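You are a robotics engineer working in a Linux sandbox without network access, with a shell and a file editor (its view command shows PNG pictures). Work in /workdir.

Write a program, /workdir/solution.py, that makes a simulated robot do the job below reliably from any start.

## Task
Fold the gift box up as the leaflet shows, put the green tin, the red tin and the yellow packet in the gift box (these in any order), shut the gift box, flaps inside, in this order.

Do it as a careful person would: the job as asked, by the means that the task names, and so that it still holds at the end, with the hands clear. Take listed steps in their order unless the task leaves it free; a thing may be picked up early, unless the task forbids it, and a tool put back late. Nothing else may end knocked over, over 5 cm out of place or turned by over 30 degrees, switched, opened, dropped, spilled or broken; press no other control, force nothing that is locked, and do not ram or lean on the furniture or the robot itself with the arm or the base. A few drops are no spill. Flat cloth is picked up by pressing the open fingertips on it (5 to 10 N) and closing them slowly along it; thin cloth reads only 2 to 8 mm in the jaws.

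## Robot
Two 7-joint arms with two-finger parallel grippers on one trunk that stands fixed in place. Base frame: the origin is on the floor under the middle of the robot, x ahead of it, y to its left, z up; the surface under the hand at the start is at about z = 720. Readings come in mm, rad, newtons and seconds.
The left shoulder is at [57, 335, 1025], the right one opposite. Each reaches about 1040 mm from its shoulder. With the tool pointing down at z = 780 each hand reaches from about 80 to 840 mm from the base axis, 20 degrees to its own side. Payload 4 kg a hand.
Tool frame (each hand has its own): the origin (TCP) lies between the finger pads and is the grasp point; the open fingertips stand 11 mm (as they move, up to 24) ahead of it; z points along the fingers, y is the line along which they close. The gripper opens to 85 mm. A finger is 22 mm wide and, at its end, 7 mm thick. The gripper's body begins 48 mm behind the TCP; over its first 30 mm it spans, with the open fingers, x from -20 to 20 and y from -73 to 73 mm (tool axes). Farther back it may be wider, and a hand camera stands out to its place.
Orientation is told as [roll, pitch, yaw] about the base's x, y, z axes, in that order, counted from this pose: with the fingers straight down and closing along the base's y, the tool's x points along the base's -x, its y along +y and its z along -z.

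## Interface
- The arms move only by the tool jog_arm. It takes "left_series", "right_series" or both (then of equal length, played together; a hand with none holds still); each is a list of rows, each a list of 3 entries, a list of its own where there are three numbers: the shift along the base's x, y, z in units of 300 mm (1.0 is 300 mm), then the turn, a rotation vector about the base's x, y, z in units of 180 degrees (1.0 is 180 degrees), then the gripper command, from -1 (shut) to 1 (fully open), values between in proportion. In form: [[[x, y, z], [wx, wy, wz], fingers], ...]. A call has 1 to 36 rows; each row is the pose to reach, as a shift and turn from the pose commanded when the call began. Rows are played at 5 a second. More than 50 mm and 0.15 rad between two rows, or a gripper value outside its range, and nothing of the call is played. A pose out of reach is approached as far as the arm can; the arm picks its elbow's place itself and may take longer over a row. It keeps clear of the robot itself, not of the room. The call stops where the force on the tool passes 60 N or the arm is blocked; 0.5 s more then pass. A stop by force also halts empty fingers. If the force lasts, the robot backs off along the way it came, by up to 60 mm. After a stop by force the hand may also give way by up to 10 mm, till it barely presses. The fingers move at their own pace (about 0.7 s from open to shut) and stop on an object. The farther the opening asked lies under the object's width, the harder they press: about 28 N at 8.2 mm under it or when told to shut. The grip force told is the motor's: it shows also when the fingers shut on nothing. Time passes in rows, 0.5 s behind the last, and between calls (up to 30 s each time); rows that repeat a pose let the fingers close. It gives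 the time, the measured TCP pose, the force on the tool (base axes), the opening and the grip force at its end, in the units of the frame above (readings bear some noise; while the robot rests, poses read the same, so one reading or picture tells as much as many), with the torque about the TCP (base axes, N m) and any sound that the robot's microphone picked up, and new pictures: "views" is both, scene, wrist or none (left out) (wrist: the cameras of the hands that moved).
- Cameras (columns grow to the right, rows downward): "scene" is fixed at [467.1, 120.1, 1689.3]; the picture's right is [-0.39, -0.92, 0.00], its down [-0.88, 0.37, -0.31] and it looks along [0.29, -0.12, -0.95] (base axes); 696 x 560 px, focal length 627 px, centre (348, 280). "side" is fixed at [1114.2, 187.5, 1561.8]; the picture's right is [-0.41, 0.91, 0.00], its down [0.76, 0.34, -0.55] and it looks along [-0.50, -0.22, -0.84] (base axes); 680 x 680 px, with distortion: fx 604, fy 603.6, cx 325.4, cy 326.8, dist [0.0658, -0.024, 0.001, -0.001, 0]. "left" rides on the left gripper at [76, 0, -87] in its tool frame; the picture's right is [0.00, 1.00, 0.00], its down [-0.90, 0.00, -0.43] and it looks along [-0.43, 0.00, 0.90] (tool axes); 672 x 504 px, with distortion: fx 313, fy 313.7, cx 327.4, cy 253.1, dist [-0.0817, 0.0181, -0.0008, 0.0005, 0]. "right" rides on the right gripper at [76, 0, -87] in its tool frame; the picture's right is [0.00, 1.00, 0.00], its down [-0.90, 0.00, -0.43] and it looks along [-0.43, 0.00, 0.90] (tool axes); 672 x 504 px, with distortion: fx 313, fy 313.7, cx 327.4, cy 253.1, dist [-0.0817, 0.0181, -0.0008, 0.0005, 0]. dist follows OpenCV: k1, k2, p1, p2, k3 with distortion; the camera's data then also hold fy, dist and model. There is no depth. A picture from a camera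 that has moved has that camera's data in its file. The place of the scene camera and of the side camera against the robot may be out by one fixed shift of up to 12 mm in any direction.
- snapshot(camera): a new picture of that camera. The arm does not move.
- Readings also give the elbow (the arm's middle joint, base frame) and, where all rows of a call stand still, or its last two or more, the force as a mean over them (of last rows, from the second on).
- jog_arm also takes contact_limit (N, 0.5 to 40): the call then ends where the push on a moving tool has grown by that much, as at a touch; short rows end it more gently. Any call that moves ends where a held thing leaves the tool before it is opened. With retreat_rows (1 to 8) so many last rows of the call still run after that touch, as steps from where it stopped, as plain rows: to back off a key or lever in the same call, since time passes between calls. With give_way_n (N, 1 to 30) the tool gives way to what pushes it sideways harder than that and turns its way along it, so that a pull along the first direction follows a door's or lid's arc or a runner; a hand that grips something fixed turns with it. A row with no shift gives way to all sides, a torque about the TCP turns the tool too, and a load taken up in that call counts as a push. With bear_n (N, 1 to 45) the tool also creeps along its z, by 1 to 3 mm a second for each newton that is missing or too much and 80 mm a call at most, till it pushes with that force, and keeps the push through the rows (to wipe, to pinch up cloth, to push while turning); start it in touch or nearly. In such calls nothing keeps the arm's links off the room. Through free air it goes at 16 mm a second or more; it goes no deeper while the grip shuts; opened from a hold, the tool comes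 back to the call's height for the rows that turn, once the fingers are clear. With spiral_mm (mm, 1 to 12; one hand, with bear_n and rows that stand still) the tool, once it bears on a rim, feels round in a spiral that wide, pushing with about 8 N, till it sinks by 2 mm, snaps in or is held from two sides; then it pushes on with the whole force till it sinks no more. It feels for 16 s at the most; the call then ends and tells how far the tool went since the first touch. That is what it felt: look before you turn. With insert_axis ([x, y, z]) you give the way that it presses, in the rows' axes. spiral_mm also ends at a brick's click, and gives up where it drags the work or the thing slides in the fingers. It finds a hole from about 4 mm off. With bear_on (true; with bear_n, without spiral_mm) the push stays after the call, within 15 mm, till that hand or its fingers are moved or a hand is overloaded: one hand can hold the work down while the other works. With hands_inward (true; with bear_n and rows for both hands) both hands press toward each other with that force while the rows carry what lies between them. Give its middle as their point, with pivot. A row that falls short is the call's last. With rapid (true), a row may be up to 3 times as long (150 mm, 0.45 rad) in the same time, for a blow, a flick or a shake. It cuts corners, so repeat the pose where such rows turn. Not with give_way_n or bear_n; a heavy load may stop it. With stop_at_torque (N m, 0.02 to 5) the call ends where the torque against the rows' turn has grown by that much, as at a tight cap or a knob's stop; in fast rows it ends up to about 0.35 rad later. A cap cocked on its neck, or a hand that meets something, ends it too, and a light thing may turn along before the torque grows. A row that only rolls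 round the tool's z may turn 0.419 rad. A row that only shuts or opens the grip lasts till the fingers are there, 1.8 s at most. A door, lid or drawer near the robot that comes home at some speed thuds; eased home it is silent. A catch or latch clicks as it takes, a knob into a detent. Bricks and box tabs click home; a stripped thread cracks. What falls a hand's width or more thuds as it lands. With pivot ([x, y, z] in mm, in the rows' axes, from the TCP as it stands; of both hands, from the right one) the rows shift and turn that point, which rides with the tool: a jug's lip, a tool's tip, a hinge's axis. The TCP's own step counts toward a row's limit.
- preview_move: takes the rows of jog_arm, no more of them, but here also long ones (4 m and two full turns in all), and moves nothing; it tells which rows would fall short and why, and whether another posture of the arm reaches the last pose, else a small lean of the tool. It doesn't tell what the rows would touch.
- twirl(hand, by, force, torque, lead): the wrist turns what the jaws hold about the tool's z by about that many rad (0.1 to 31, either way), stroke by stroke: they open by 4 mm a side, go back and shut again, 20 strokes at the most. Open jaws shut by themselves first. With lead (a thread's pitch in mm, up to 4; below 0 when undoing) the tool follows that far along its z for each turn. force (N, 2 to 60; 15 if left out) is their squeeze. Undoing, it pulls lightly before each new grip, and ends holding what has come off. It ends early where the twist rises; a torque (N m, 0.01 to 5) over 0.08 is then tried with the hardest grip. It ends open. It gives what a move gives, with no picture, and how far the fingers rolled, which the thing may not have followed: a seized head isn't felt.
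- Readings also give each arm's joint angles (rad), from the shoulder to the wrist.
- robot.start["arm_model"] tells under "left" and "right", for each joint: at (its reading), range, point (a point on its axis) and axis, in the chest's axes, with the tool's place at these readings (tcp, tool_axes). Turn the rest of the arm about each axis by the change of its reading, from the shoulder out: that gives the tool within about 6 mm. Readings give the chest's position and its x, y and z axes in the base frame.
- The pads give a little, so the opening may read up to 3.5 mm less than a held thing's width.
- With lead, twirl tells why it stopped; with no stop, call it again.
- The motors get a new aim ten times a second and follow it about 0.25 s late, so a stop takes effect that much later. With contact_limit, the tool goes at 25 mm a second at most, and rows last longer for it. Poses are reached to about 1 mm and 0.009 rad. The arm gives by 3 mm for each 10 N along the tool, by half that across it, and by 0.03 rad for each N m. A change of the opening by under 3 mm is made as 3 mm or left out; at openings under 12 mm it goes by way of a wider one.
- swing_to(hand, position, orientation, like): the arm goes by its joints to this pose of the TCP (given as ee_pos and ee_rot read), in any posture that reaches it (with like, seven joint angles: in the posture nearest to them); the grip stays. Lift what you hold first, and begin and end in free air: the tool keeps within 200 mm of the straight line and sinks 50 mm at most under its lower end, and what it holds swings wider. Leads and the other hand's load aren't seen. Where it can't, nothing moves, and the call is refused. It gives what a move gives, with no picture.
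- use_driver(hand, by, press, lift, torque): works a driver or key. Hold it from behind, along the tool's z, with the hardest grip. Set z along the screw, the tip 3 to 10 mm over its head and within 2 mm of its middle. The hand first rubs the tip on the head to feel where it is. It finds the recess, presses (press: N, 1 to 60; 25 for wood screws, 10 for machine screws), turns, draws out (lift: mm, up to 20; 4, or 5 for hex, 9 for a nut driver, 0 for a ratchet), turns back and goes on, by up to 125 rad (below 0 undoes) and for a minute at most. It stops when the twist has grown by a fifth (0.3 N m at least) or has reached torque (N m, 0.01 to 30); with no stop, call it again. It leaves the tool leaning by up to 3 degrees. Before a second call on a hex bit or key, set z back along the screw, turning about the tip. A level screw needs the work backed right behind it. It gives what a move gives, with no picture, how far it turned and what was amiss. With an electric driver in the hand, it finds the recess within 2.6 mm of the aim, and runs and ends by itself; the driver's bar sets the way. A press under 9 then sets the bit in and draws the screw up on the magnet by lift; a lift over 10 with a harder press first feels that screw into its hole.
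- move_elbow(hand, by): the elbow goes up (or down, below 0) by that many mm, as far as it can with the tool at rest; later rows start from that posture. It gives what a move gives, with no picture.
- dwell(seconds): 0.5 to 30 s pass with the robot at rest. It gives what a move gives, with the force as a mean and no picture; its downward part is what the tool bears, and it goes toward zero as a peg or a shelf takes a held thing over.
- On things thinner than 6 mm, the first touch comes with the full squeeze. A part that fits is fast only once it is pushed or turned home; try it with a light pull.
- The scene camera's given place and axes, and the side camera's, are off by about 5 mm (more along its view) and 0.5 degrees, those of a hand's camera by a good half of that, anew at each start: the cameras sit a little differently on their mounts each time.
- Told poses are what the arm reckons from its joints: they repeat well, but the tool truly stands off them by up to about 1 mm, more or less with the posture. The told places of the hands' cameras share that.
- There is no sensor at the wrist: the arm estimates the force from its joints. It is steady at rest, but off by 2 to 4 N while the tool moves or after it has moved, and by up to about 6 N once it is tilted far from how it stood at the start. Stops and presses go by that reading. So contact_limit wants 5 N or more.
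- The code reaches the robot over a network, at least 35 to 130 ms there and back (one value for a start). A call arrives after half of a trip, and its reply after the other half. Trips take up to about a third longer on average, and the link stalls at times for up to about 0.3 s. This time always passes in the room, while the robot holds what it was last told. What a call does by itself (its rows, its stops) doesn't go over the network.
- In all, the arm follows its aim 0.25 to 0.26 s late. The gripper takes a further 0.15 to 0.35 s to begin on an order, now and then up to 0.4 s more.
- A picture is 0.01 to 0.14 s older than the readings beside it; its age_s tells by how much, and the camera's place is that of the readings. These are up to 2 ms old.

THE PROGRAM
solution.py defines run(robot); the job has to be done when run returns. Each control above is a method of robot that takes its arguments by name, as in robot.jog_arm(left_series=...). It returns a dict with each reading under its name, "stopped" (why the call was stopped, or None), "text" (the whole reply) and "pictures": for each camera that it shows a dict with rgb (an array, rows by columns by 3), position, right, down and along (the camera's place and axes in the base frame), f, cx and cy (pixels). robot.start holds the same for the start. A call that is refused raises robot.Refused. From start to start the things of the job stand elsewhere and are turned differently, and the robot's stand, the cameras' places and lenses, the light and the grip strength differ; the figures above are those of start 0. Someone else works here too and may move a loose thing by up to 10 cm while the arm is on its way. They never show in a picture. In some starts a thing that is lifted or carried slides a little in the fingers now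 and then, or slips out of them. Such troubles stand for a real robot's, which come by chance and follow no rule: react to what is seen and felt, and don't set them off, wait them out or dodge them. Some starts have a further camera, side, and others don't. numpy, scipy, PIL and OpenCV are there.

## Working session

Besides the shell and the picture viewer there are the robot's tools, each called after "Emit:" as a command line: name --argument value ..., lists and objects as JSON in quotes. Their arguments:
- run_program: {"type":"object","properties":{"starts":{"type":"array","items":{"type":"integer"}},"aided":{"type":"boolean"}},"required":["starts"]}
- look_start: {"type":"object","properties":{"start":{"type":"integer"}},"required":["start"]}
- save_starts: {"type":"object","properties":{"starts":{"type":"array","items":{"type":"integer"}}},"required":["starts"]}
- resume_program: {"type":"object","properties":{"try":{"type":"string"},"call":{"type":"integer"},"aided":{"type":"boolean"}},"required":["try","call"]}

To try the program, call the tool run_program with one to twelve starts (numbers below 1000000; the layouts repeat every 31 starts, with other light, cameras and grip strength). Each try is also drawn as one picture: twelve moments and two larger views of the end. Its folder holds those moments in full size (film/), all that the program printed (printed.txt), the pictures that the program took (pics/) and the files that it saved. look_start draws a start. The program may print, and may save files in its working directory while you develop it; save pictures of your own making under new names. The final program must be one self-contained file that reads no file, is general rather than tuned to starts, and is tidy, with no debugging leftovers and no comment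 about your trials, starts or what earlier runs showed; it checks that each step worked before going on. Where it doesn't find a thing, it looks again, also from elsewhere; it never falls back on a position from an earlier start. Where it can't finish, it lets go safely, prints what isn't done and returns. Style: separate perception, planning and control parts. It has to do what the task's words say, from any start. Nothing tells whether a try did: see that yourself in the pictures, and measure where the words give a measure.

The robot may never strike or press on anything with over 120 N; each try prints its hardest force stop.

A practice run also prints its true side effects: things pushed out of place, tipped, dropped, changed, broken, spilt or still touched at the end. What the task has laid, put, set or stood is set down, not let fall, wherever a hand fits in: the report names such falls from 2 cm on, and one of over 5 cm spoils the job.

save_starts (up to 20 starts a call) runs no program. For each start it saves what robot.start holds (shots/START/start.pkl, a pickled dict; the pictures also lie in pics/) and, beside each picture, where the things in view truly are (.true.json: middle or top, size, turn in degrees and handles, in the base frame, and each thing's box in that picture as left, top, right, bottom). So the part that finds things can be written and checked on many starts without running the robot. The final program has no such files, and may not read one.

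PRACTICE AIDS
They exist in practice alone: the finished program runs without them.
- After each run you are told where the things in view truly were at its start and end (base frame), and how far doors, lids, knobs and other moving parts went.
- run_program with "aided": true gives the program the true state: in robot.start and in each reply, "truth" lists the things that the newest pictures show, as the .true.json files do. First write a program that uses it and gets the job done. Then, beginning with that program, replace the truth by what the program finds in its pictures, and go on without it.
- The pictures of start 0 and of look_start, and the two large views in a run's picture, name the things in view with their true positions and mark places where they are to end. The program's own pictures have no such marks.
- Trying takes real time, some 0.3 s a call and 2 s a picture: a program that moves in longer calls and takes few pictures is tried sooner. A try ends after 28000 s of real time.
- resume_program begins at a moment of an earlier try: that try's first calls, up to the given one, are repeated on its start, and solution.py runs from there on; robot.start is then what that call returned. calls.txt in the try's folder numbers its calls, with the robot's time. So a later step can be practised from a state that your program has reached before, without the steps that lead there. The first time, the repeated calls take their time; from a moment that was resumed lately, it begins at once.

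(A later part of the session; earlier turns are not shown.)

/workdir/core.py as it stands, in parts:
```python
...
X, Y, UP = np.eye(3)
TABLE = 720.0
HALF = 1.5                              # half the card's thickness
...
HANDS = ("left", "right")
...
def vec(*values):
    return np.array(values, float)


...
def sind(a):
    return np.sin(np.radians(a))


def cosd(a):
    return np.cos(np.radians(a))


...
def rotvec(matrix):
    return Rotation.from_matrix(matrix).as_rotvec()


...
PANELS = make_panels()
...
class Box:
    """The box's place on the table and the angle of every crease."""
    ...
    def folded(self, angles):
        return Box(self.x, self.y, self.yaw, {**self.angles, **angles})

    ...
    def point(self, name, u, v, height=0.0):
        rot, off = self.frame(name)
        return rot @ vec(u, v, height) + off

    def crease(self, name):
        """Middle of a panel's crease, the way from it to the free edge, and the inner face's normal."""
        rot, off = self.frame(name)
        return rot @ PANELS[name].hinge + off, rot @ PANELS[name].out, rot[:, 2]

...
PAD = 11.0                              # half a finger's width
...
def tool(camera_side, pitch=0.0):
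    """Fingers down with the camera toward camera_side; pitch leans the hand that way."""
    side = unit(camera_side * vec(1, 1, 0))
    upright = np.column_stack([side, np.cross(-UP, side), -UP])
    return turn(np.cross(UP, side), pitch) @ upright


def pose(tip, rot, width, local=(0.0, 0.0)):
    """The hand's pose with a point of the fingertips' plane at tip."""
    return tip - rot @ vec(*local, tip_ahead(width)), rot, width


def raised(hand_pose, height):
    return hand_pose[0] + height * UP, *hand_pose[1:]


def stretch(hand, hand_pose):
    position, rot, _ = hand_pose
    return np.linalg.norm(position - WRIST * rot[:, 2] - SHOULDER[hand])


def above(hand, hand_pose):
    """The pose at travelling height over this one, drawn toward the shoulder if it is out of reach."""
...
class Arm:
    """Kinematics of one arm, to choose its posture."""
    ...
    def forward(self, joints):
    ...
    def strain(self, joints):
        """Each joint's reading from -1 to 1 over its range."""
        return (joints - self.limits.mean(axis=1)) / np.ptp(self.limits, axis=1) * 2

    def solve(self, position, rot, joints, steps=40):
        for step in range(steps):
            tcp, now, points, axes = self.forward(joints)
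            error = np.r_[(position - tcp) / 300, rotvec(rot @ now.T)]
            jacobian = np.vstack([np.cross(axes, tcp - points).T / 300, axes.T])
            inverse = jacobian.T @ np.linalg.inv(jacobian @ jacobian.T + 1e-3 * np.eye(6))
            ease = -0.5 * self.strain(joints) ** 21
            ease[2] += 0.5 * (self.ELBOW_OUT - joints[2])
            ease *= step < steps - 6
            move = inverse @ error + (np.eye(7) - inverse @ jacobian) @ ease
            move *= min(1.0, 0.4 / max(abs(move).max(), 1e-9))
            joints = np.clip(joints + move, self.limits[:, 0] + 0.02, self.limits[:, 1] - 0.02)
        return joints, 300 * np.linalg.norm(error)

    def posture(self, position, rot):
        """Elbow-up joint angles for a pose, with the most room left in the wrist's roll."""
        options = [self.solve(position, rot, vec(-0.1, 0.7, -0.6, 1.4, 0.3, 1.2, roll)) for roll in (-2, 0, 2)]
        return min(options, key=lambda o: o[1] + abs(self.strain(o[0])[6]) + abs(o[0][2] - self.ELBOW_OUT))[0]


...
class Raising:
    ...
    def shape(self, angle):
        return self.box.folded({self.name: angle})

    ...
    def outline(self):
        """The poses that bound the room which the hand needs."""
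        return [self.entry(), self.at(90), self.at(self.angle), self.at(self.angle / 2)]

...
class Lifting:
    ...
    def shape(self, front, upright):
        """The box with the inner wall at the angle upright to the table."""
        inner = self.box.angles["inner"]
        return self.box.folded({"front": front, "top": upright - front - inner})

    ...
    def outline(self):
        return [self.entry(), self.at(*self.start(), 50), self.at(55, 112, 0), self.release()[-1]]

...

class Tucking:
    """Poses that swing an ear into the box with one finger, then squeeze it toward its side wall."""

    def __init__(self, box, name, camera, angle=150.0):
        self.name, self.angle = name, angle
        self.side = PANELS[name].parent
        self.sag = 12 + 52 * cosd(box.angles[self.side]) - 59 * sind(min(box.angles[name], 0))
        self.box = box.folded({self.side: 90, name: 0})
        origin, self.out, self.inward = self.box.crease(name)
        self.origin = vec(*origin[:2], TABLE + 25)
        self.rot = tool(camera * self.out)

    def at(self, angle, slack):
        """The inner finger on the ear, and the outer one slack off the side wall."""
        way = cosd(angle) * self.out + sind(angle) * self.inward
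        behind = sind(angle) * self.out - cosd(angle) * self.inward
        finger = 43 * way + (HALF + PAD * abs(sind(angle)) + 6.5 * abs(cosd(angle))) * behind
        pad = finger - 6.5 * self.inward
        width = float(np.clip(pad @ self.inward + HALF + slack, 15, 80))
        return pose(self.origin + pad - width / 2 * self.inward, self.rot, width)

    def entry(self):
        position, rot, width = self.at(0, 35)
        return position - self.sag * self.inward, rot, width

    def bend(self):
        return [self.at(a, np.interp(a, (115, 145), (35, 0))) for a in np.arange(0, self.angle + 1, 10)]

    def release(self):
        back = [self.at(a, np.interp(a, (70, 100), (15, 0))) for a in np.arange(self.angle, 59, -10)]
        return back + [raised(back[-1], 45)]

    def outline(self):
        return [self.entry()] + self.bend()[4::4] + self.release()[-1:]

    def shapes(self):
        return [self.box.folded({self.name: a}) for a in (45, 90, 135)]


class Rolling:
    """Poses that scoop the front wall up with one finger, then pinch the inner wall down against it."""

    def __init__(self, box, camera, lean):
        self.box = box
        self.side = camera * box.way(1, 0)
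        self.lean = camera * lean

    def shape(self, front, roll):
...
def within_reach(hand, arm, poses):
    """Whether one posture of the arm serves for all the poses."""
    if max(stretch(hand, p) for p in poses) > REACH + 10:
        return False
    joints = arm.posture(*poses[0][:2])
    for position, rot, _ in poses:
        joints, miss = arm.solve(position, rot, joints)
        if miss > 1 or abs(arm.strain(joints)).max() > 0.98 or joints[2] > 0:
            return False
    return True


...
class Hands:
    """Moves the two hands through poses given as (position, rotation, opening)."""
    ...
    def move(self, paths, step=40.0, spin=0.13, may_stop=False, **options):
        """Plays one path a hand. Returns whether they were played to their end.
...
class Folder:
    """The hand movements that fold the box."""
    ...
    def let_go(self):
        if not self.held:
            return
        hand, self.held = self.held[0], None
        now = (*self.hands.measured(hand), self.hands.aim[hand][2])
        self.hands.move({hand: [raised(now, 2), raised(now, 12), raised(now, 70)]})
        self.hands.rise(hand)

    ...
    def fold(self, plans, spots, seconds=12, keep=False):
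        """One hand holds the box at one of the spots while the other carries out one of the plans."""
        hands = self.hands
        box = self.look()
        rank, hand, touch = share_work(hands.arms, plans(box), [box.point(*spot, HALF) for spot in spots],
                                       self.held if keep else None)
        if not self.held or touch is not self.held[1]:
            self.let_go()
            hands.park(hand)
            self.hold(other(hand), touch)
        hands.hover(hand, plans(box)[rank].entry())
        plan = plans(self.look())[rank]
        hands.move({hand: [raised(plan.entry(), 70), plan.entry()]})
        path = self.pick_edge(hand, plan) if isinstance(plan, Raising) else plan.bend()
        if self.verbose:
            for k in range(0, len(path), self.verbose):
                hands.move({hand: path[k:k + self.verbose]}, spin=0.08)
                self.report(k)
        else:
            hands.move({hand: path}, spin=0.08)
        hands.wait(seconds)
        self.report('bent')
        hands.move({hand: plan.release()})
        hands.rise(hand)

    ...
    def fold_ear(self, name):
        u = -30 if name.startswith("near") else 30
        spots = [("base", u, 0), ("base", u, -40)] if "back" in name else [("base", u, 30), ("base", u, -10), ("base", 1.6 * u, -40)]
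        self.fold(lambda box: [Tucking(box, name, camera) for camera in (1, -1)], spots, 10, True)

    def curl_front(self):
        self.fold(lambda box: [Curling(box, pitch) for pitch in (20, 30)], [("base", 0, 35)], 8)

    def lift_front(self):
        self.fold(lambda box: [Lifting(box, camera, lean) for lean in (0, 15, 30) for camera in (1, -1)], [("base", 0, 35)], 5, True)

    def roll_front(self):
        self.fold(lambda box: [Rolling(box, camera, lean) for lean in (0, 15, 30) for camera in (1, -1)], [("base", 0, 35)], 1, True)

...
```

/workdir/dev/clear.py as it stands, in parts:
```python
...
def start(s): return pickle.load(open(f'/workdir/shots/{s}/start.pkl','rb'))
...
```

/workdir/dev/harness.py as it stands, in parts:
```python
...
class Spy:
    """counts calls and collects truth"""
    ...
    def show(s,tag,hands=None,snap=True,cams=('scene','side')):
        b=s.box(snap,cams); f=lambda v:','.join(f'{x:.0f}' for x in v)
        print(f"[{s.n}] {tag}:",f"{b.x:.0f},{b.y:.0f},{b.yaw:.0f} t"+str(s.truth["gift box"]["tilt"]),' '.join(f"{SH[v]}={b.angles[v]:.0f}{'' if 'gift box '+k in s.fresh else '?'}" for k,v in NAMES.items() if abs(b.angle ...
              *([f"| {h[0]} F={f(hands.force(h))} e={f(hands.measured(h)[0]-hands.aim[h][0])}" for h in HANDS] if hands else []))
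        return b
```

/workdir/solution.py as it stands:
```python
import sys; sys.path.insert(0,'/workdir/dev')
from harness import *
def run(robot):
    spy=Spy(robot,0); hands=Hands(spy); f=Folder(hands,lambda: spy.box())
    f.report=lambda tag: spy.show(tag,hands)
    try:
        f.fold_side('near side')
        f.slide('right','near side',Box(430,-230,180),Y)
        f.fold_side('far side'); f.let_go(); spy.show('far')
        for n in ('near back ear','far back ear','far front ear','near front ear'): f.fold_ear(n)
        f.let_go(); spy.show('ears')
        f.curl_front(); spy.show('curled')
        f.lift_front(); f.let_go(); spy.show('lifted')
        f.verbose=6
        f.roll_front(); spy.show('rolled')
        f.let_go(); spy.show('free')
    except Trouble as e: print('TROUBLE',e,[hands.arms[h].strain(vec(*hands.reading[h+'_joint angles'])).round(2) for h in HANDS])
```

```bash
cd /workdir && cat > dev/t4.py <<'E'
import sys,time; sys.path.insert(0,'/workdir/dev')
from clear import *
st=start(26); arms={h:Arm(st,h) for h in HANDS}
for x in (420,429,440,460):
  box=Box(x,-231,180,{'near side':87,'far side':88,'near back ear':-13,'far back ear':-16,'near front ear':-13,'far front ear':-16})
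  for cam in (1,-1):
    plan=Tucking(box,'near back ear',cam)
    for hand in HANDS:
        K=plan.outline(); K=[above(hand,K[0]),*K,above(hand,K[-1])]
        arm=arms[hand]; q=arm.posture(*K[0][:2]); out=[]
        for p,R,w in K:
            q,m=arm.solve(p,R,q); out.append(f"{m:.0f}/{abs(arm.strain(q)).max():.2f}/{q[2]:.1f}")
        print(x,cam,hand,round(max(stretch(hand,p) for p in K)),out)
E
python dev/t4.py
```

```text
420 1 left 735 ['0/0.75/-0.7', '0/0.70/-0.7', '0/0.79/-0.7', '0/0.68/-0.7', '0/0.64/-0.7', '0/0.84/-0.7', '0/0.75/-0.7']
420 1 right 341 ['0/0.86/-0.7', '38/0.98/-0.6', '0/0.93/-0.6', '0/0.91/-0.6', '0/0.92/-0.6', '0/0.86/-0.7', '0/0.74/-0.7']
420 -1 left 735 ['0/0.98/-0.5', '0/0.97/-0.6', '0/0.94/-0.7', '0/0.95/-0.6', '0/0.96/-0.5', '0/0.93/-0.7', '0/0.96/-0.6']
420 -1 right 341 ['0/0.86/-0.7', '35/0.98/-0.7', '0/0.93/-0.7', '0/0.90/-0.7', '0/0.88/-0.7', '0/0.86/-0.7', '0/0.74/-0.7']
429 1 left 739 ['0/0.76/-0.7', '0/0.71/-0.7', '0/0.84/-0.7', '0/0.69/-0.7', '0/0.64/-0.7', '0/0.92/-0.7', '0/0.76/-0.7']
429 1 right 349 ['0/0.84/-0.7', '18/0.98/-0.6', '0/0.90/-0.7', '0/0.90/-0.6', '0/0.91/-0.6', '0/0.83/-0.7', '0/0.72/-0.7']
429 -1 left 739 ['0/0.98/-0.5', '0/0.97/-0.6', '0/0.93/-0.7', '0/0.95/-0.6', '0/0.96/-0.6', '0/0.92/-0.7', '0/0.95/-0.6']
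429 -1 right 349 ['0/0.84/-0.7', '16/0.98/-0.7', '0/0.90/-0.7', '0/0.88/-0.7', '0/0.86/-0.7', '0/0.83/-0.7', '0/0.72/-0.7']
440 1 left 743 ['0/0.75/-0.7', '0/0.72/-0.7', '0/0.93/-0.7', '0/0.71/-0.7', '0/0.65/-0.7', '43/0.98/-0.7', '0/0.76/-0.7']
440 1 right 358 ['0/0.82/-0.7', '0/0.98/-0.6', '0/0.88/-0.7', '0/0.88/-0.6', '0/0.89/-0.6', '0/0.81/-0.7', '0/0.70/-0.7']
440 -1 left 743 ['0/0.97/-0.5', '0/0.96/-0.6', '0/0.93/-0.7', '0/0.94/-0.6', '0/0.95/-0.6', '41/0.98/-0.7', '0/0.95/-0.6']
440 -1 right 358 ['0/0.82/-0.7', '0/0.98/-0.7', '0/0.88/-0.7', '0/0.85/-0.7', '0/0.83/-0.7', '0/0.81/-0.7', '0/0.70/-0.7']
460 1 left 752 ['0/0.76/-0.7', '0/0.81/-0.7', '91/0.98/-0.7', '0/0.80/-0.7', '0/0.67/-0.7', '150/0.98/-0.7', '0/0.76/-0.7']
460 1 right 375 ['0/0.78/-0.7', '0/0.93/-0.6', '0/0.84/-0.7', '0/0.86/-0.7', '0/0.87/-0.6', '0/0.76/-0.7', '0/0.65/-0.7']
460 -1 left 752 ['0/0.97/-0.6', '0/0.94/-0.7', '90/0.98/-0.7', '0/0.92/-0.7', '0/0.94/-0.6', '148/0.98/-0.7', '0/0.95/-0.6']
460 -1 right 375 ['0/0.78/-0.7', '0/0.93/-0.7', '0/0.83/-0.7', '0/0.80/-0.7', '0/0.78/-0.7', '0/0.76/-0.7', '0/0.65/-0.7']
```

```bash
cd /workdir && sed -i 's/Box(430,-230,180)/Box(470,-230,180)/' solution.py
```

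```text
(no output)
```

Emit:
run_program --starts '[26]' --aided true

```text
start 26: the program ran to its end; ended at 269 s after 113 calls; force stops 1, the hardest at 60 N; side effects: gift box is still touched; picture: runs/031_start26/film.png
truly, at the start (base frame, mm): gift box middle [486.0, -71.0, 721.0], turned 175.0 degrees; green tin middle [678.0, 298.0, 735.0], turned -55.0 degrees; gift box inside top [486.0, -72.0, 723.0], turned 175.0 degrees; red tin middle [600.0, 244.0, 735.0], turned -55.0 degrees; yellow packet middle [518.0, 187.0, 735.0], turned -55.0 degrees; narrow parts board middle [596.0, 241.0, 723.0], turned -55.0 degrees; gift box left side middle [599.0, -81.0, 721.0], turned to -0.0 degrees (shut 90.0, open 0.0); gift box back wall middle [477.0, -174.0, 721.0], turned to -0.0 degrees (shut 90.0, open 0.0); gift box left back ear middle [590.0, -183.0, 721.0], turned to 0.0 degrees (shut 90.0, open 0.0); gift box front wall middle [496.0, 32.0, 721.0], turned to -0.0 degrees (shut 90.0, open 0.0); gift box inner wall middle [501.0, 91.0, 721.0], turned to -0.0 degrees (shut 90.0, open 0.0); gift box left front ear middle [608.0, 21.0, 721.0], turned to -0.0 degrees (shut 90.0, open 0.0); gift box right side middle [374.0, -60.0, 721.0], turned to -0.0 degrees (shut 90.0, open 0.0); gift box lid middle [468.0, -271.0, 721.0], turned to 0.0 degrees (shut 90.0, open 0.0); gift box right back ear middle [365.0, -162.0, 721.0], turned to 0.0 degrees (shut 90.0, open 0.0); gift box left lid wing middle [569.0, -284.0, 721.0], turned to 0.0 degrees (shut 90.0, open 0.0)
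truly, at the end (base frame, mm): gift box middle [474.0, -223.0, 721.0], turned -177.0 degrees; green tin middle [678.0, 298.0, 735.0], turned -55.0 degrees; gift box inside top [474.0, -225.0, 723.0], turned -177.0 degrees; red tin middle [600.0, 244.0, 735.0], turned -55.0 degrees; yellow packet middle [518.0, 187.0, 735.0], turned -55.0 degrees; gift box left front ear middle [555.0, -116.0, 748.0], turned to 0.7 degrees (shut 90.0, open 0.0); gift box right side middle [387.0, -228.0, 748.0], turned to 88.5 degrees (shut 90.0, open 0.0); gift box back wall middle [479.0, -326.0, 722.0], turned to 0.2 degrees (shut 90.0, open 0.0); gift box left side middle [562.0, -218.0, 748.0], turned to 86.3 degrees (shut 90.0, open 0.0); gift box right back ear middle [393.0, -331.0, 748.0], turned to 2.0 degrees (shut 90.0, open 0.0); gift box front wall middle [468.0, -120.0, 722.0], turned to 0.9 degrees (shut 90.0, open 0.0); gift box wall top middle [466.0, -90.0, 722.0], turned to 1.0 degrees (shut 90.0, open 0.0); gift box inner wall middle [464.0, -61.0, 724.0], turned to 0.2 degrees (shut 90.0, open 0.0); gift box left back ear middle [567.0, -321.0, 748.0], turned to 0.4 degrees (shut 90.0, open 0.0); gift box right front ear middle [372.0, -128.0, 748.0], turned to -17.9 degrees (shut 90.0, open 0.0); gift box lid middle [485.0, -424.0, 722.0], turned to -0.2 degrees (shut 90.0, open 0.0)
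truly, parts that move: gift box left side turns from 90 (shut) to 0 (open) degrees: -0 at the start, -0 to 146.9 on the way, 86.3 at the end; gift box back wall turns from 90 (shut) to 0 (open) degrees: -0 at the start, -0 to 0.6 on the way, 0.2 at the end; gift box left back ear turns from 90 (shut) to 0 (open) degrees: 0 at the start, -28.1 to 1.4 on the way, 0.4 at the end; gift box front wall turns from 90 (shut) to 0 (open) degrees: -0 at the start, -0 to 1 on the way, 0.9 at the end; gift box inner wall turns from 90 (shut) to 0 (open) degrees: -0 at the start, -0 to 0.2 on the way, 0.2 at the end; gift box left front ear turns from 90 (shut) to 0 (open) degrees: -0 at the start, -28.2 to 0.7 on the way, 0.7 at the end; gift box right side turns from 90 (shut) to 0 (open) degrees: -0 at the start, -0 to 148.8 on the way, 88.5 at the end; gift box lid turns from 90 (shut) to 0 (open) degrees: 0 at the start, -0.4 to 0 on the way, -0.2 at the end
share 50 (0, 'left') [509. -72. 750.] lean 20.0
push 10.2
[18] bent: 489,-71,175 t0 NS=149 NBE=-37 NFE=-37 | l F=-7,4,6 e=-3,-0,3 | r F=1,-1,31 e=6,3,18
[32] pinched: 489,-71,175 t0 NS=88 NBE=-18 NFE=-18 | l F=-0,0,1 e=1,-0,-0 | r F=1,0,0 e=-0,0,0
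share 50 (0, 'right') [ 447. -230.  749.] lean 20.0
push 11.2
[54] bent: 470,-231,180 t0 NS=88 FS=147 NBE=-18 FBE=-28 NFE=-18 FFE=-28 | l F=-3,3,32 e=3,-8,26 | r F=8,-0,10 e=3,0,6
[60] far: 470,-231,180 t0 NS=88 FS=88 NBE=-18 FBE=-13 NFE=-18 FFE=-13
share 50 (0, 'right') [ 501. -223.  750.] lean 20.0
[77] bent: 473,-230,180 t0 NS=89 FS=87 NBE=2 FBE=-13 NFE=-18 FFE=-13 | l F=-0,4,33 e=8,-6,27 | r F=-1,-1,1 e=-0,-0,-0
share 50 (0, 'right') [ 442. -222.  750.] lean 20.0
[97] bent: 474,-223,-177 t0 NS=88 FS=103 NBE=2 NFE=-18 FFE=-13 | l F=-2,8,33 e=6,-3,25 | r F=2,-4,4 e=1,-3,3
share 50 (0, 'left') [ 444. -259.  749.] lean 10.0
[113] STOP stopped in row 13 (right hand): the force on the tool passed its limit at 60 N (the readings are from after th
TROUBLE stopped in row 13 (right hand): the force on the tool passed its limit at 60 N (the readings are from after the stop); the commanded pose is now the measured one [array([ 0.19,  0.57, -0.19, -0.43,  0.19,  0.62, -0.85]), array([-0.03,  0.32, -0.07,  0.7 , -0.01,  0.1 , -0.87])]
```

View /workdir/runs/031_start26/film.png

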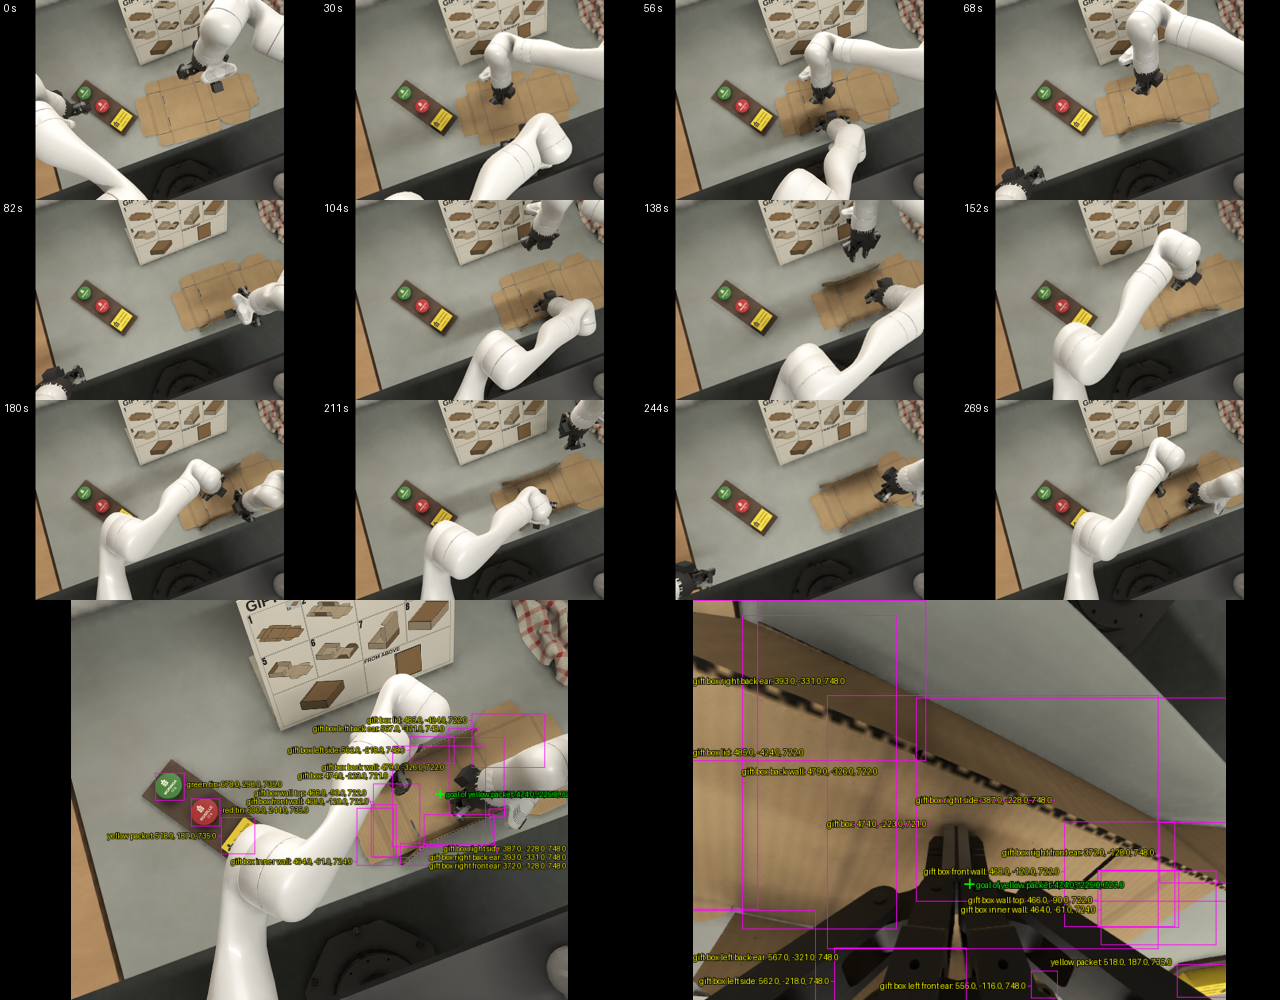

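```bash
cd /workdir && sed -n '60,113p' runs/031_start26/calls.txt | tr '\n' ';'; ls runs/031_start26/pics | sed -n '20,60p' | tr '\n' ' '
```

```text
60 138.1 s snapshot;61 138.1 s snapshot;62 138.2 s snapshot;63 142.0 s jog_arm;64 151.8 s swing_to;65 153.3 s jog_arm;66 154.7 s jog_arm;67 155.6 s jog_arm;68 156.3 s jog_arm;69 157.1 s jog_arm;70 163.7 s swing_to;71 163.8 s snapshot;72 163.8 s snapshot;73 165.2 s jog_arm;74 168.9 s jog_arm;75 179.5 s dwell;76 179.5 s snapshot;77 179.6 s snapshot;78 182.6 s jog_arm;79 183.7 s jog_arm;80 183.8 s snapshot;81 183.9 s snapshot;82 185.7 s jog_arm;83 186.9 s jog_arm;84 189.4 s jog_arm;85 202.2 s swing_to;86 203.8 s jog_arm;87 205.1 s jog_arm;88 206.1 s jog_arm;89 206.8 s jog_arm;90 210.5 s swing_to;91 210.6 s snapshot;92 210.6 s snapshot;93 212.0 s jog_arm;94 215.8 s jog_arm;95 226.3 s dwell;96 226.4 s snapshot;97 226.4 s snapshot;98 229.6 s jog_arm;99 231.5 s jog_arm;100 231.5 s snapshot;101 231.6 s snapshot;102 234.1 s jog_arm;103 235.9 s jog_arm;104 240.2 s jog_arm;105 244.4 s swing_to;106 245.9 s jog_arm;107 247.3 s jog_arm;108 248.1 s jog_arm;109 264.2 s swing_to;110 264.2 s snapshot;111 264.3 s snapshot;112 265.8 s jog_arm;113 268.8 s jog_arm;022_side.png 030_scene.json 030_scene.png 031_side.json 031_side.png 033_scene.json 033_scene.png 034_side.json 034_side.png 037_scene.json 037_scene.png 038_side.json 038_side.png 043_scene.json 043_scene.png 044_side.json 044_side.png 054_scene.json 054_scene.png 055_side.json 055_side.png 064_scene.json 064_scene.png 065_side.json 065_side.png 071_scene.json 071_scene.png 072_side.json 072_side.png 073_scene.json 073_scene.png 074_side.json 074_side.png 085_scene.json 085_scene.png 086_side.json 086_side.png 091_scene.json 091_scene.png 092_side.json 092_side.png 
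```

```bash
cd /workdir && ls runs/031_start26/pics/*.png | tail -14 | xargs -n1 basename | tr '\n' ' '; python - <<'E'
import cv2,numpy as np,glob
fs=sorted(glob.glob('runs/031_start26/pics/*_side.png'))[-7:-1]
print(fs)
ims=[cv2.resize(cv2.imread(f)[250:600,50:450],None,fx=1.1,fy=1.1) for f in fs]
cv2.imwrite('/tmp/a.png',np.vstack([np.hstack(ims[:3]),np.hstack(ims[3:])]))
E
```

```text
085_scene.png 086_side.png 091_scene.png 092_side.png 095_scene.png 096_side.png 107_scene.png 108_side.png 113_scene.png 114_side.png 117_scene.png 118_side.png 129_scene.png 130_side.png ['runs/031_start26/pics/086_side.png', 'runs/031_start26/pics/092_side.png', 'runs/031_start26/pics/096_side.png', 'runs/031_start26/pics/108_side.png', 'runs/031_start26/pics/114_side.png', 'runs/031_start26/pics/118_side.png']
```

View /tmp/a.png

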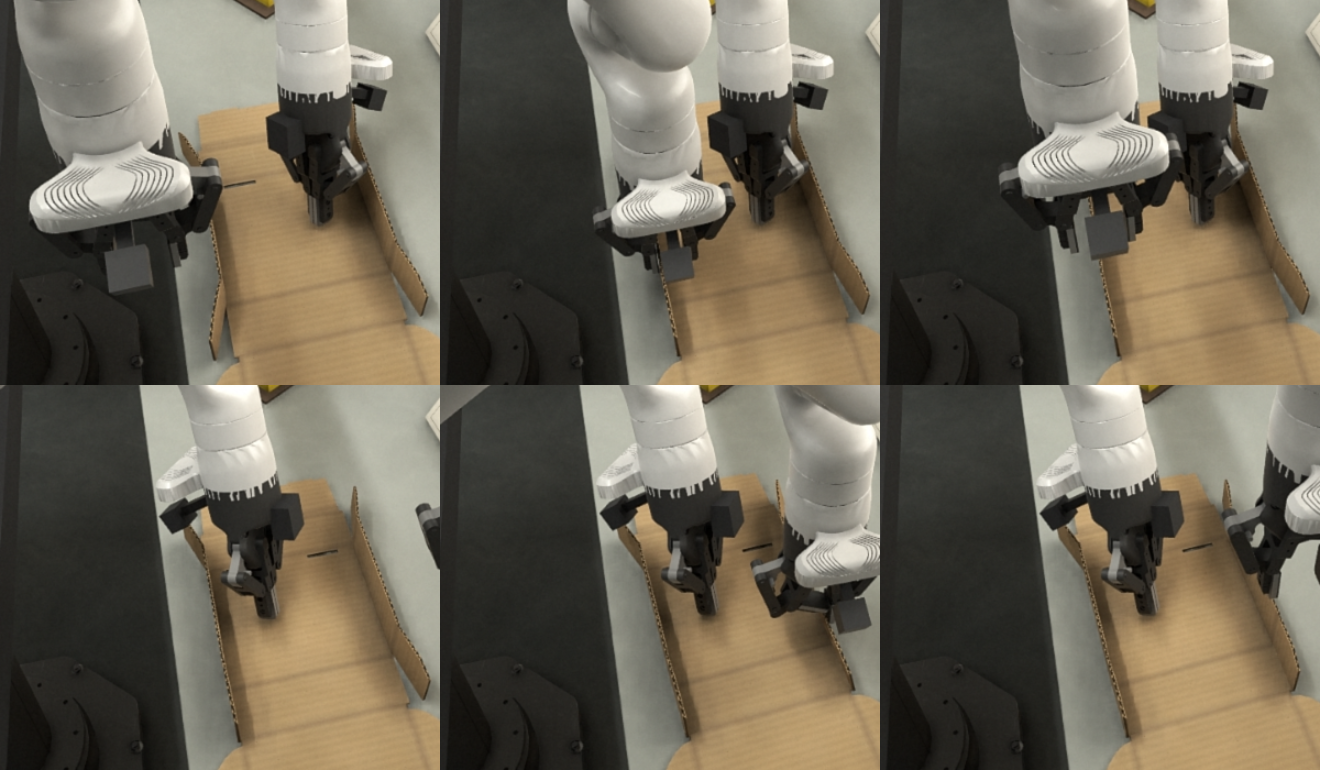

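```bash
cd /workdir && ls runs/031_start26/ runs/031_start26/film; python - <<'E'
import cv2,numpy as np,glob
fs=sorted(glob.glob('runs/031_start26/film/*'))
a=cv2.imread('runs/031_start26/pics/130_side.png'); b=cv2.imread(fs[-1]); print(b.shape)
b=cv2.resize(b,(int(b.shape[1]*680/b.shape[0]),680))
cv2.imwrite('/tmp/a.png',np.hstack([a,b]))
E
```

```text
runs/031_start26/:
calls.txt
film
film.png
pics
printed.txt
solution.py

runs/031_start26/film:
00_0s.png
01_30s.png
02_56s.png
03_68s.png
04_82s.png
05_104s.png
06_138s.png
07_152s.png
08_180s.png
09_211s.png
10_244s.png
11_269s.png
(400, 640, 3)
```

View /tmp/a.png

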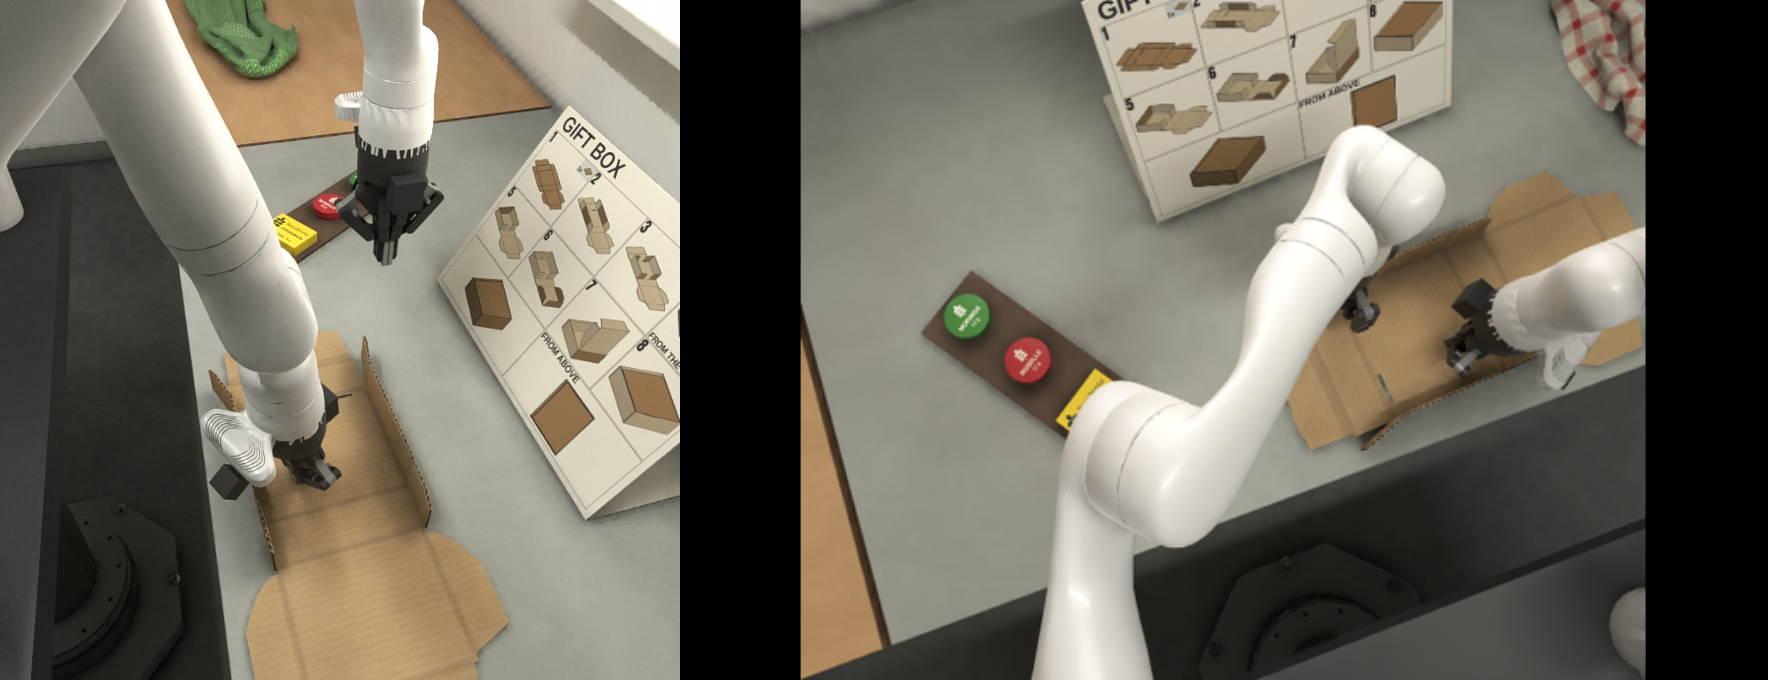

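```bash
cd /workdir && python - <<'E'
s=open('core.py').read()
old=s[s.index("class Tucking:"):s.index("class Rolling:")]
new='''class Tucking:
    """Poses that swing an ear into the box, then squeeze it toward its side wall.

    The first stroke pushes low with a flat pad, or else the side wall gives before the ear does.
    """

    def __init__(self, box, name, camera, angle=150.0):
        self.name, self.angle = name, angle
        self.found = box.point(name, *(box_hinge(name) + 50 * PANELS[name].out)[:2])
        self.box = box.folded({PANELS[name].parent: 90, name: 0})
        origin, self.out, self.inward = self.box.crease(name)
        self.origin = vec(*origin[:2], TABLE)
        self.rot = tool(camera * self.out)

    def place(self, out, inward, height, width):
        return pose(self.origin + out * self.out + inward * self.inward + height * UP, self.rot, width)

    def swung(self, angle, width=22.0):
        """The outer finger's pad on the ear."""
        return self.place(44 * cosd(angle) + HALF * sind(angle) + PAD,
                          44 * sind(angle) - HALF * cosd(angle) + width / 2, 12, width)

    def squeezed(self, angle, slack):
        """The inner finger on the ear, and the outer one slack off the side wall."""
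        gap = HALF + PAD * abs(sind(angle)) + 6.5 * abs(cosd(angle))
        pad = 43 * sind(angle) - gap * cosd(angle) - 6.5
        width = float(np.clip(pad + HALF + slack, 15, 80))
        return self.place(43 * cosd(angle) + gap * sind(angle), pad - width / 2, 25, width)

    def entry(self):
        return self.place(56, min((self.found - self.origin) @ self.inward, 0), 12, 50)

    def bend(self):
        return ([self.swung(0, 35)] + [self.swung(a) for a in range(0, 81, 8)]
                + [self.place(75, 50, 20, 30), self.place(75, -12, 25, 35)]
                + [self.squeezed(a, np.interp(a, (115, 145), (35, 0))) for a in np.arange(20, self.angle + 1, 10)])

    def release(self):
        back = [self.squeezed(a, np.interp(a, (70, 100), (15, 0))) for a in np.arange(self.angle, 59, -10)]
        return back + [raised(back[-1], 45)]

    def outline(self):
        return [self.entry(), self.swung(80), self.place(75, 50, 20, 30), self.squeezed(90, 35),
                self.squeezed(120, 30), self.squeezed(self.angle, 0), self.release()[-1]]

    def shapes(self):
        return [self.box.folded({self.name: a}) for a in (45, 90, 135)]


'''
new=new.replace("box.point(name, *(box_hinge(name) + 50 * PANELS[name].out)[:2])","box.crease(name)[0] + 50 * box.crease(name)[1]")
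s=s.replace(old,new)
s=s.replace('''        hands.move({hand: [raised(plan.entry(), 70), plan.entry()]})
''','''        hands.move({hand: [raised(plan.entry(), 70)] * 3 + [plan.entry()]})
''')
open('core.py','w').write(s)
E
cat > solution.py <<'E'
import sys; sys.path.insert(0,'/workdir/dev')
from harness import *
def run(robot):
    spy=Spy(robot,60); hands=Hands(spy); f=Folder(hands,lambda: spy.box())
    f.report=lambda tag: spy.show(tag,hands)
    try:
        f.verbose=7
        for n in ('near back ear','far back ear','far front ear','near front ear'): f.fold_ear(n); f.verbose=0
        f.let_go(); spy.show('ears')
        f.curl_front(); spy.show('curled')
        f.lift_front(); f.let_go(); spy.show('lifted')
        f.verbose=6
        f.roll_front(); spy.show('rolled')
        f.let_go(); spy.show('free')
    except Trouble as e: print('TROUBLE',e,[hands.arms[h].strain(vec(*hands.reading[h+'_joint angles'])).round(2) for h in HANDS])
E
```

```text
(no output)
```

Emit:
resume_program --try "031_start26" --call 60 --aided true

```text
start 26: the program ran to its end; ended at 479 s after 173 calls; force stops 0; side effects: gift box is still touched; gift box front is still touched; gift box inner is still touched; picture: runs/032_start26/film.png
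truly, at the start (base frame, mm): gift box middle [486.0, -71.0, 721.0], turned 175.0 degrees; green tin middle [678.0, 298.0, 735.0], turned -55.0 degrees; gift box inside top [486.0, -72.0, 723.0], turned 175.0 degrees; red tin middle [600.0, 244.0, 735.0], turned -55.0 degrees; yellow packet middle [518.0, 187.0, 735.0], turned -55.0 degrees; narrow parts board middle [596.0, 241.0, 723.0], turned -55.0 degrees; gift box left side middle [599.0, -81.0, 721.0], turned to -0.0 degrees (shut 90.0, open 0.0); gift box back wall middle [477.0, -174.0, 721.0], turned to -0.0 degrees (shut 90.0, open 0.0); gift box left back ear middle [590.0, -183.0, 721.0], turned to 0.0 degrees (shut 90.0, open 0.0); gift box front wall middle [496.0, 32.0, 721.0], turned to -0.0 degrees (shut 90.0, open 0.0); gift box inner wall middle [501.0, 91.0, 721.0], turned to -0.0 degrees (shut 90.0, open 0.0); gift box left front ear middle [608.0, 21.0, 721.0], turned to -0.0 degrees (shut 90.0, open 0.0); gift box right side middle [374.0, -60.0, 721.0], turned to -0.0 degrees (shut 90.0, open 0.0); gift box lid middle [468.0, -271.0, 721.0], turned to 0.0 degrees (shut 90.0, open 0.0); gift box right back ear middle [365.0, -162.0, 721.0], turned to 0.0 degrees (shut 90.0, open 0.0); gift box left lid wing middle [569.0, -284.0, 721.0], turned to 0.0 degrees (shut 90.0, open 0.0)
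truly, at the end (base frame, mm): gift box middle [475.0, -240.0, 721.0], turned 180.0 degrees; green tin middle [678.0, 298.0, 735.0], turned -55.0 degrees; gift box inside top [475.0, -242.0, 723.0], turned 180.0 degrees; red tin middle [600.0, 244.0, 735.0], turned -55.0 degrees; yellow packet middle [518.0, 187.0, 735.0], turned -55.0 degrees; gift box wall top middle [475.0, -167.0, 774.0], turned to 97.5 degrees (shut 90.0, open 0.0); gift box inner wall middle [475.0, -188.0, 754.0], turned to 40.8 degrees (shut 90.0, open 0.0); gift box front wall middle [475.0, -164.0, 748.0], turned to 90.3 degrees (shut 90.0, open 0.0); gift box right front ear middle [418.0, -166.0, 748.0], turned to 89.8 degrees (shut 90.0, open 0.0); gift box left back ear middle [531.0, -314.0, 748.0], turned to 90.3 degrees (shut 90.0, open 0.0); gift box left front ear middle [532.0, -167.0, 748.0], turned to 89.8 degrees (shut 90.0, open 0.0); gift box back wall middle [474.0, -343.0, 721.0], turned to 0.2 degrees (shut 90.0, open 0.0); gift box right back ear middle [417.0, -314.0, 748.0], turned to 88.5 degrees (shut 90.0, open 0.0); gift box left side middle [561.0, -241.0, 748.0], turned to 90.0 degrees (shut 90.0, open 0.0); gift box right side middle [388.0, -240.0, 748.0], turned to 90.0 degrees (shut 90.0, open 0.0); gift box lid middle [473.0, -441.0, 722.0], turned to -0.2 degrees (shut 90.0, open 0.0)
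truly, parts that move: gift box left side turns from 90 (shut) to 0 (open) degrees: -0 at the start, -0 to 146.9 on the way, 90 at the end; gift box back wall turns from 90 (shut) to 0 (open) degrees: -0 at the start, -0 to 0.2 on the way, 0.2 at the end; gift box left back ear turns from 90 (shut) to 0 (open) degrees: 0 at the start, -28.1 to 151.9 on the way, 90.3 at the end; gift box front wall turns from 90 (shut) to 0 (open) degrees: -0 at the start, -0 to 90.3 on the way, 90.3 at the end; gift box inner wall turns from 90 (shut) to 0 (open) degrees: -0 at the start, -0 to 42.5 on the way, 40.8 at the end; gift box left front ear turns from 90 (shut) to 0 (open) degrees: -0 at the start, -28.2 to 149.7 on the way, 89.8 at the end; gift box right side turns from 90 (shut) to 0 (open) degrees: -0 at the start, -0 to 148.8 on the way, 90 at the end; gift box lid turns from 90 (shut) to 0 (open) degrees: 0 at the start, -0.2 to 0 on the way, -0.2 at the end
e=-0,-0,-1
[79] 7: 471,-232,180 t0 NS=89 FS=88 NBE=35 FBE=-13 NFE=-18? FFE=-13 | l F=0,0,31 e=7,-6,27 | r F=0,-0,1 e=-1,0,-0
[82] 14: 471,-232,180 t0 NS=90 FS=88 NBE=78 FBE=-13 NFE=-18? FFE=-13 | l F=-0,0,31 e=7,-7,27 | r F=1,-1,2 e=-0,0,-0
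[85] 21: 471,-232,180 t0 NS=89 FS=88 NBE=149 FBE=-13 NFE=-18 FFE=-13 | l F=-0,0,31 e=7,-7,27 | r F=-1,-2,-1 e=-0,-0,-0
[88] bent: 471,-232,180 t0 NS=89 FS=87 NBE=149 FBE=-13 NFE=-18 FFE=-13 | l F=-0,0,31 e=7,-7,27 | r F=-0,-1,-1 e=-0,-0,-0
share 47 (0, 'right') [ 440. -184.  750.] lean 20.0
[108] bent: 471,-233,180 t0 NS=89 FS=93 NBE=89 FBE=152 NFE=-18 FFE=-13 | l F=-3,3,32 e=4,-7,23 | r F=0,-2,-1 e=-0,-0,1
share 39 (0, 'right') [ 433. -260.  750.] lean 20.0
[128] bent: 472,-235,180 t0 NS=89 FS=90 NBE=89 FBE=90 NFE=-18 FFE=150 | l F=-3,3,31 e=4,-7,26 | r F=0,1,-0 e=-0,-0,0
share 37 (0, 'left') [ 504. -269.  749.] lean 10.0
[147] bent: 472,-234,180 t0 NS=89 FS=88 NBE=89 FBE=90 NFE=150 FFE=89 | l F=-0,1,-0 e=-1,0,0 | r F=-1,0,32 e=5,0,16
[153] ears: 472,-234,180 t0 NS=89 FS=88 NBE=89 FBE=90 NFE=90 FFE=89
share 50 (0, 'left') [ 474. -265.  749.] lean 10.0
push 13.6
[170] bent: 474,-240,180 t0 NS=89 FS=88 NBE=89 FBE=90 NFE=89 FFE=89 front=25 top=92 inner=7 | l F=1,6,4 e=3,4,0 | r F=-0,-9,34 e=5,-5,16
[174] curled: 474,-240,180 t0 NS=89 FS=88 NBE=88 FBE=90 NFE=89 FFE=89 front=13 top=53 inner=2
share 38 (4, 'left') [ 480. -280.  750.] lean 20.0
[191] bent: 474,-240,180 t0 NS=89 FS=88 NBE=88 FBE=90 NFE=89 FFE=89 front=54 top=56 inner=2 | l F=-2,4,-0 e=-1,1,-1 | r F=0,0,33 e=5,-0,15
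[197] lifted: 474,-240,180 t0 NS=89 FS=88 NBE=88 FBE=90 NFE=89 FFE=89 front=28 top=53 inner=2
share 38 (4, 'left') [ 480. -280.  750.] lean 20.0
[211] 0: 475,-240,180 t0 NS=89 FS=88 NBE=88 FBE=90 NFE=89 FFE=89 front=64 top=53 inner=2 | l F=-0,4,-2 e=-0,1,-1 | r F=-2,-0,33 e=4,-0,15
[214] 6: 475,-240,180 t0 NS=89 FS=88 NBE=88 FBE=90 NFE=90 FFE=89 front=87 top=53 inner=2 | l F=-1,4,0 e=0,0,1 | r F=-2,-1,33 e=4,-0,15
[217] 12: 475,-240,180 t0 NS=89 FS=89 NBE=88 FBE=90 NFE=90 FFE=90 front=89 top=84 inner=6 | l F=-0,1,2 e=-0,0,1 | r F=-1,-0,33 e=4,-0,15
[220] 18: 475,-240,180 t0 NS=90 FS=90 NBE=88 FBE=90 NFE=90 FFE=90 front=90 top=97 inner=31 | l F=-2,3,2 e=0,1,2 | r F=-1,-0,33 e=4,-0,15
TROUBLE left hand out of reach, approached as far as the arm can: row 1 (row 1: joint 7 at its end (1 is at the shoulder); short by 2.0 mm and 0.052 rad) [array([ 0.51,  0.53,  0.36,  0.28, -0.49,  0.37, -1.  ]), array([-0.12,  0.43, -0.18,  0.3 ,  0.09,  0.44, -0.42])]
```

```bash
cd /workdir && cat > dev/t4.py <<'E'
import sys,time; sys.path.insert(0,'/workdir/dev')
from clear import *
np.set_printoptions(precision=2,suppress=True,linewidth=150)
st=start(26); arms={h:Arm(st,h) for h in HANDS}
print(arms['left'].limits.T)
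box=Box(474,-240,180,{'near side':89,'far side':88,'front':28,'top':53})
def follow(arm,q,K):
    for p,R,w in K:
        for _ in range(6):
            tcp,now,points,axes=arm.forward(q)
            e=np.r_[(p-tcp)/1000,rotvec(R@now.T)]
            J=np.vstack([np.cross(axes,tcp-points).T/1000,axes.T])
            q=q+0.5*J.T@np.linalg.solve(J@J.T+1e-4*np.eye(6),e)
        yield q
for lean in (0,15,30):
  for cam in (1,-1):
    plan=Rolling(box,cam,lean); hand='left'; arm=arms[hand]
    K=[above(hand,plan.entry()),plan.entry()]+plan.bend()
    q=arm.posture(*K[0][:2]); Q=list(follow(arm,q,K))
    print(lean,cam,round(max(stretch(hand,p) for p in K)),within_reach(hand,arm,K),arm.strain(q),arm.strain(Q[-14]),arm.strain(Q[-1]))
E
python dev/t4.py
```

```text
[[-3.05 -2.2  -3.05  0.03 -3.05 -2.04 -3.05]
 [ 3.05  2.2   3.05  2.53  3.05  2.04  3.05]]
0 1 676 False [-0.02  0.38 -0.23  0.45 -0.37  0.22 -0.81] [ 0.34  0.49  0.15 -0.16 -0.17  0.51 -1.21] [ 0.35  0.53  0.17 -0.33 -0.14  0.61 -1.25]
0 -1 676 True [-0.02  0.38 -0.23  0.44 -0.37  0.22  0.22] [ 0.34  0.49  0.15 -0.16 -0.17  0.51 -0.18] [ 0.35  0.53  0.17 -0.33 -0.14  0.61 -0.22]
15 1 625 False [-0.02  0.38 -0.23  0.45 -0.37  0.22 -0.81] [ 0.42  0.47  0.21  0.05 -0.18  0.35 -1.23] [ 0.43  0.51  0.23 -0.09 -0.15  0.45 -1.26]
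15 -1 625 True [-0.02  0.38 -0.23  0.44 -0.37  0.22  0.22] [ 0.42  0.47  0.2   0.05 -0.18  0.35 -0.2 ] [ 0.43  0.51  0.23 -0.09 -0.15  0.45 -0.23]
30 1 582 False [-0.02  0.38 -0.23  0.45 -0.37  0.22 -0.81] [ 0.51  0.5   0.28  0.19 -0.22  0.23 -1.24] [ 0.52  0.55  0.31  0.08 -0.19  0.34 -1.27]
30 -1 582 True [-0.02  0.38 -0.23  0.44 -0.37  0.22  0.22] [ 0.51  0.5   0.28  0.19 -0.22  0.23 -0.21] [ 0.52  0.55  0.31  0.08 -0.19  0.34 -0.24]
```

```bash
cd /workdir && python - <<'E'
s=open('core.py').read()
old=s[s.index("    def solve(self, position"):s.index("    def posture(self")]
new='''    def solve(self, position, rot, joints, easing=34):
        """Joint angles for a pose, and how far they miss it. The first steps also ease the posture."""
        for step in range(easing + 14):
            tcp, now, points, axes = self.forward(joints)
            error = np.r_[(position - tcp) / 300, rotvec(rot @ now.T)]
            if step > easing and np.linalg.norm(error) < 1e-3:
                break
            jacobian = np.vstack([np.cross(axes, tcp - points).T / 300, axes.T])
            inverse = jacobian.T @ np.linalg.inv(jacobian @ jacobian.T + 1e-3 * np.eye(6))
            move = inverse @ error
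            if step < easing:
                ease = -0.5 * self.strain(joints) ** 21
                ease[2] += 0.5 * (self.ELBOW_OUT - joints[2])
                move += (np.eye(7) - inverse @ jacobian) @ ease
            move *= min(1.0, 0.3 / max(abs(move).max(), 1e-9))
            joints = np.clip(joints + move, self.limits[:, 0] + 0.02, self.limits[:, 1] - 0.02)
        return joints, 300 * np.linalg.norm(error)

'''
s=s.replace(old,new)
s=s.replace('''        joints, miss = arm.solve(position, rot, joints)
        if miss > 1 or abs(arm.strain(joints)).max() > 0.98 or joints[2] > 0:
''','''        joints, miss = arm.solve(position, rot, joints, 0)
        if miss > 1 or abs(arm.strain(joints)).max() > 0.96:
''')
open('core.py','w').write(s)
E
cat > solution.py <<'E'
import sys; sys.path.insert(0,'/workdir/dev')
from harness import *
def run(robot):
    spy=Spy(robot,197); hands=Hands(spy); f=Folder(hands,lambda: spy.box())
    f.report=lambda tag: spy.show(tag,hands)
    try:
        f.verbose=8
        f.roll_front(); spy.show('rolled')
        f.let_go(); spy.show('free')
    except Trouble as e: print('TROUBLE',e,[hands.arms[h].strain(vec(*hands.reading[h+'_joint angles'])).round(2) for h in HANDS])
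E
```

```text
(no output)
```

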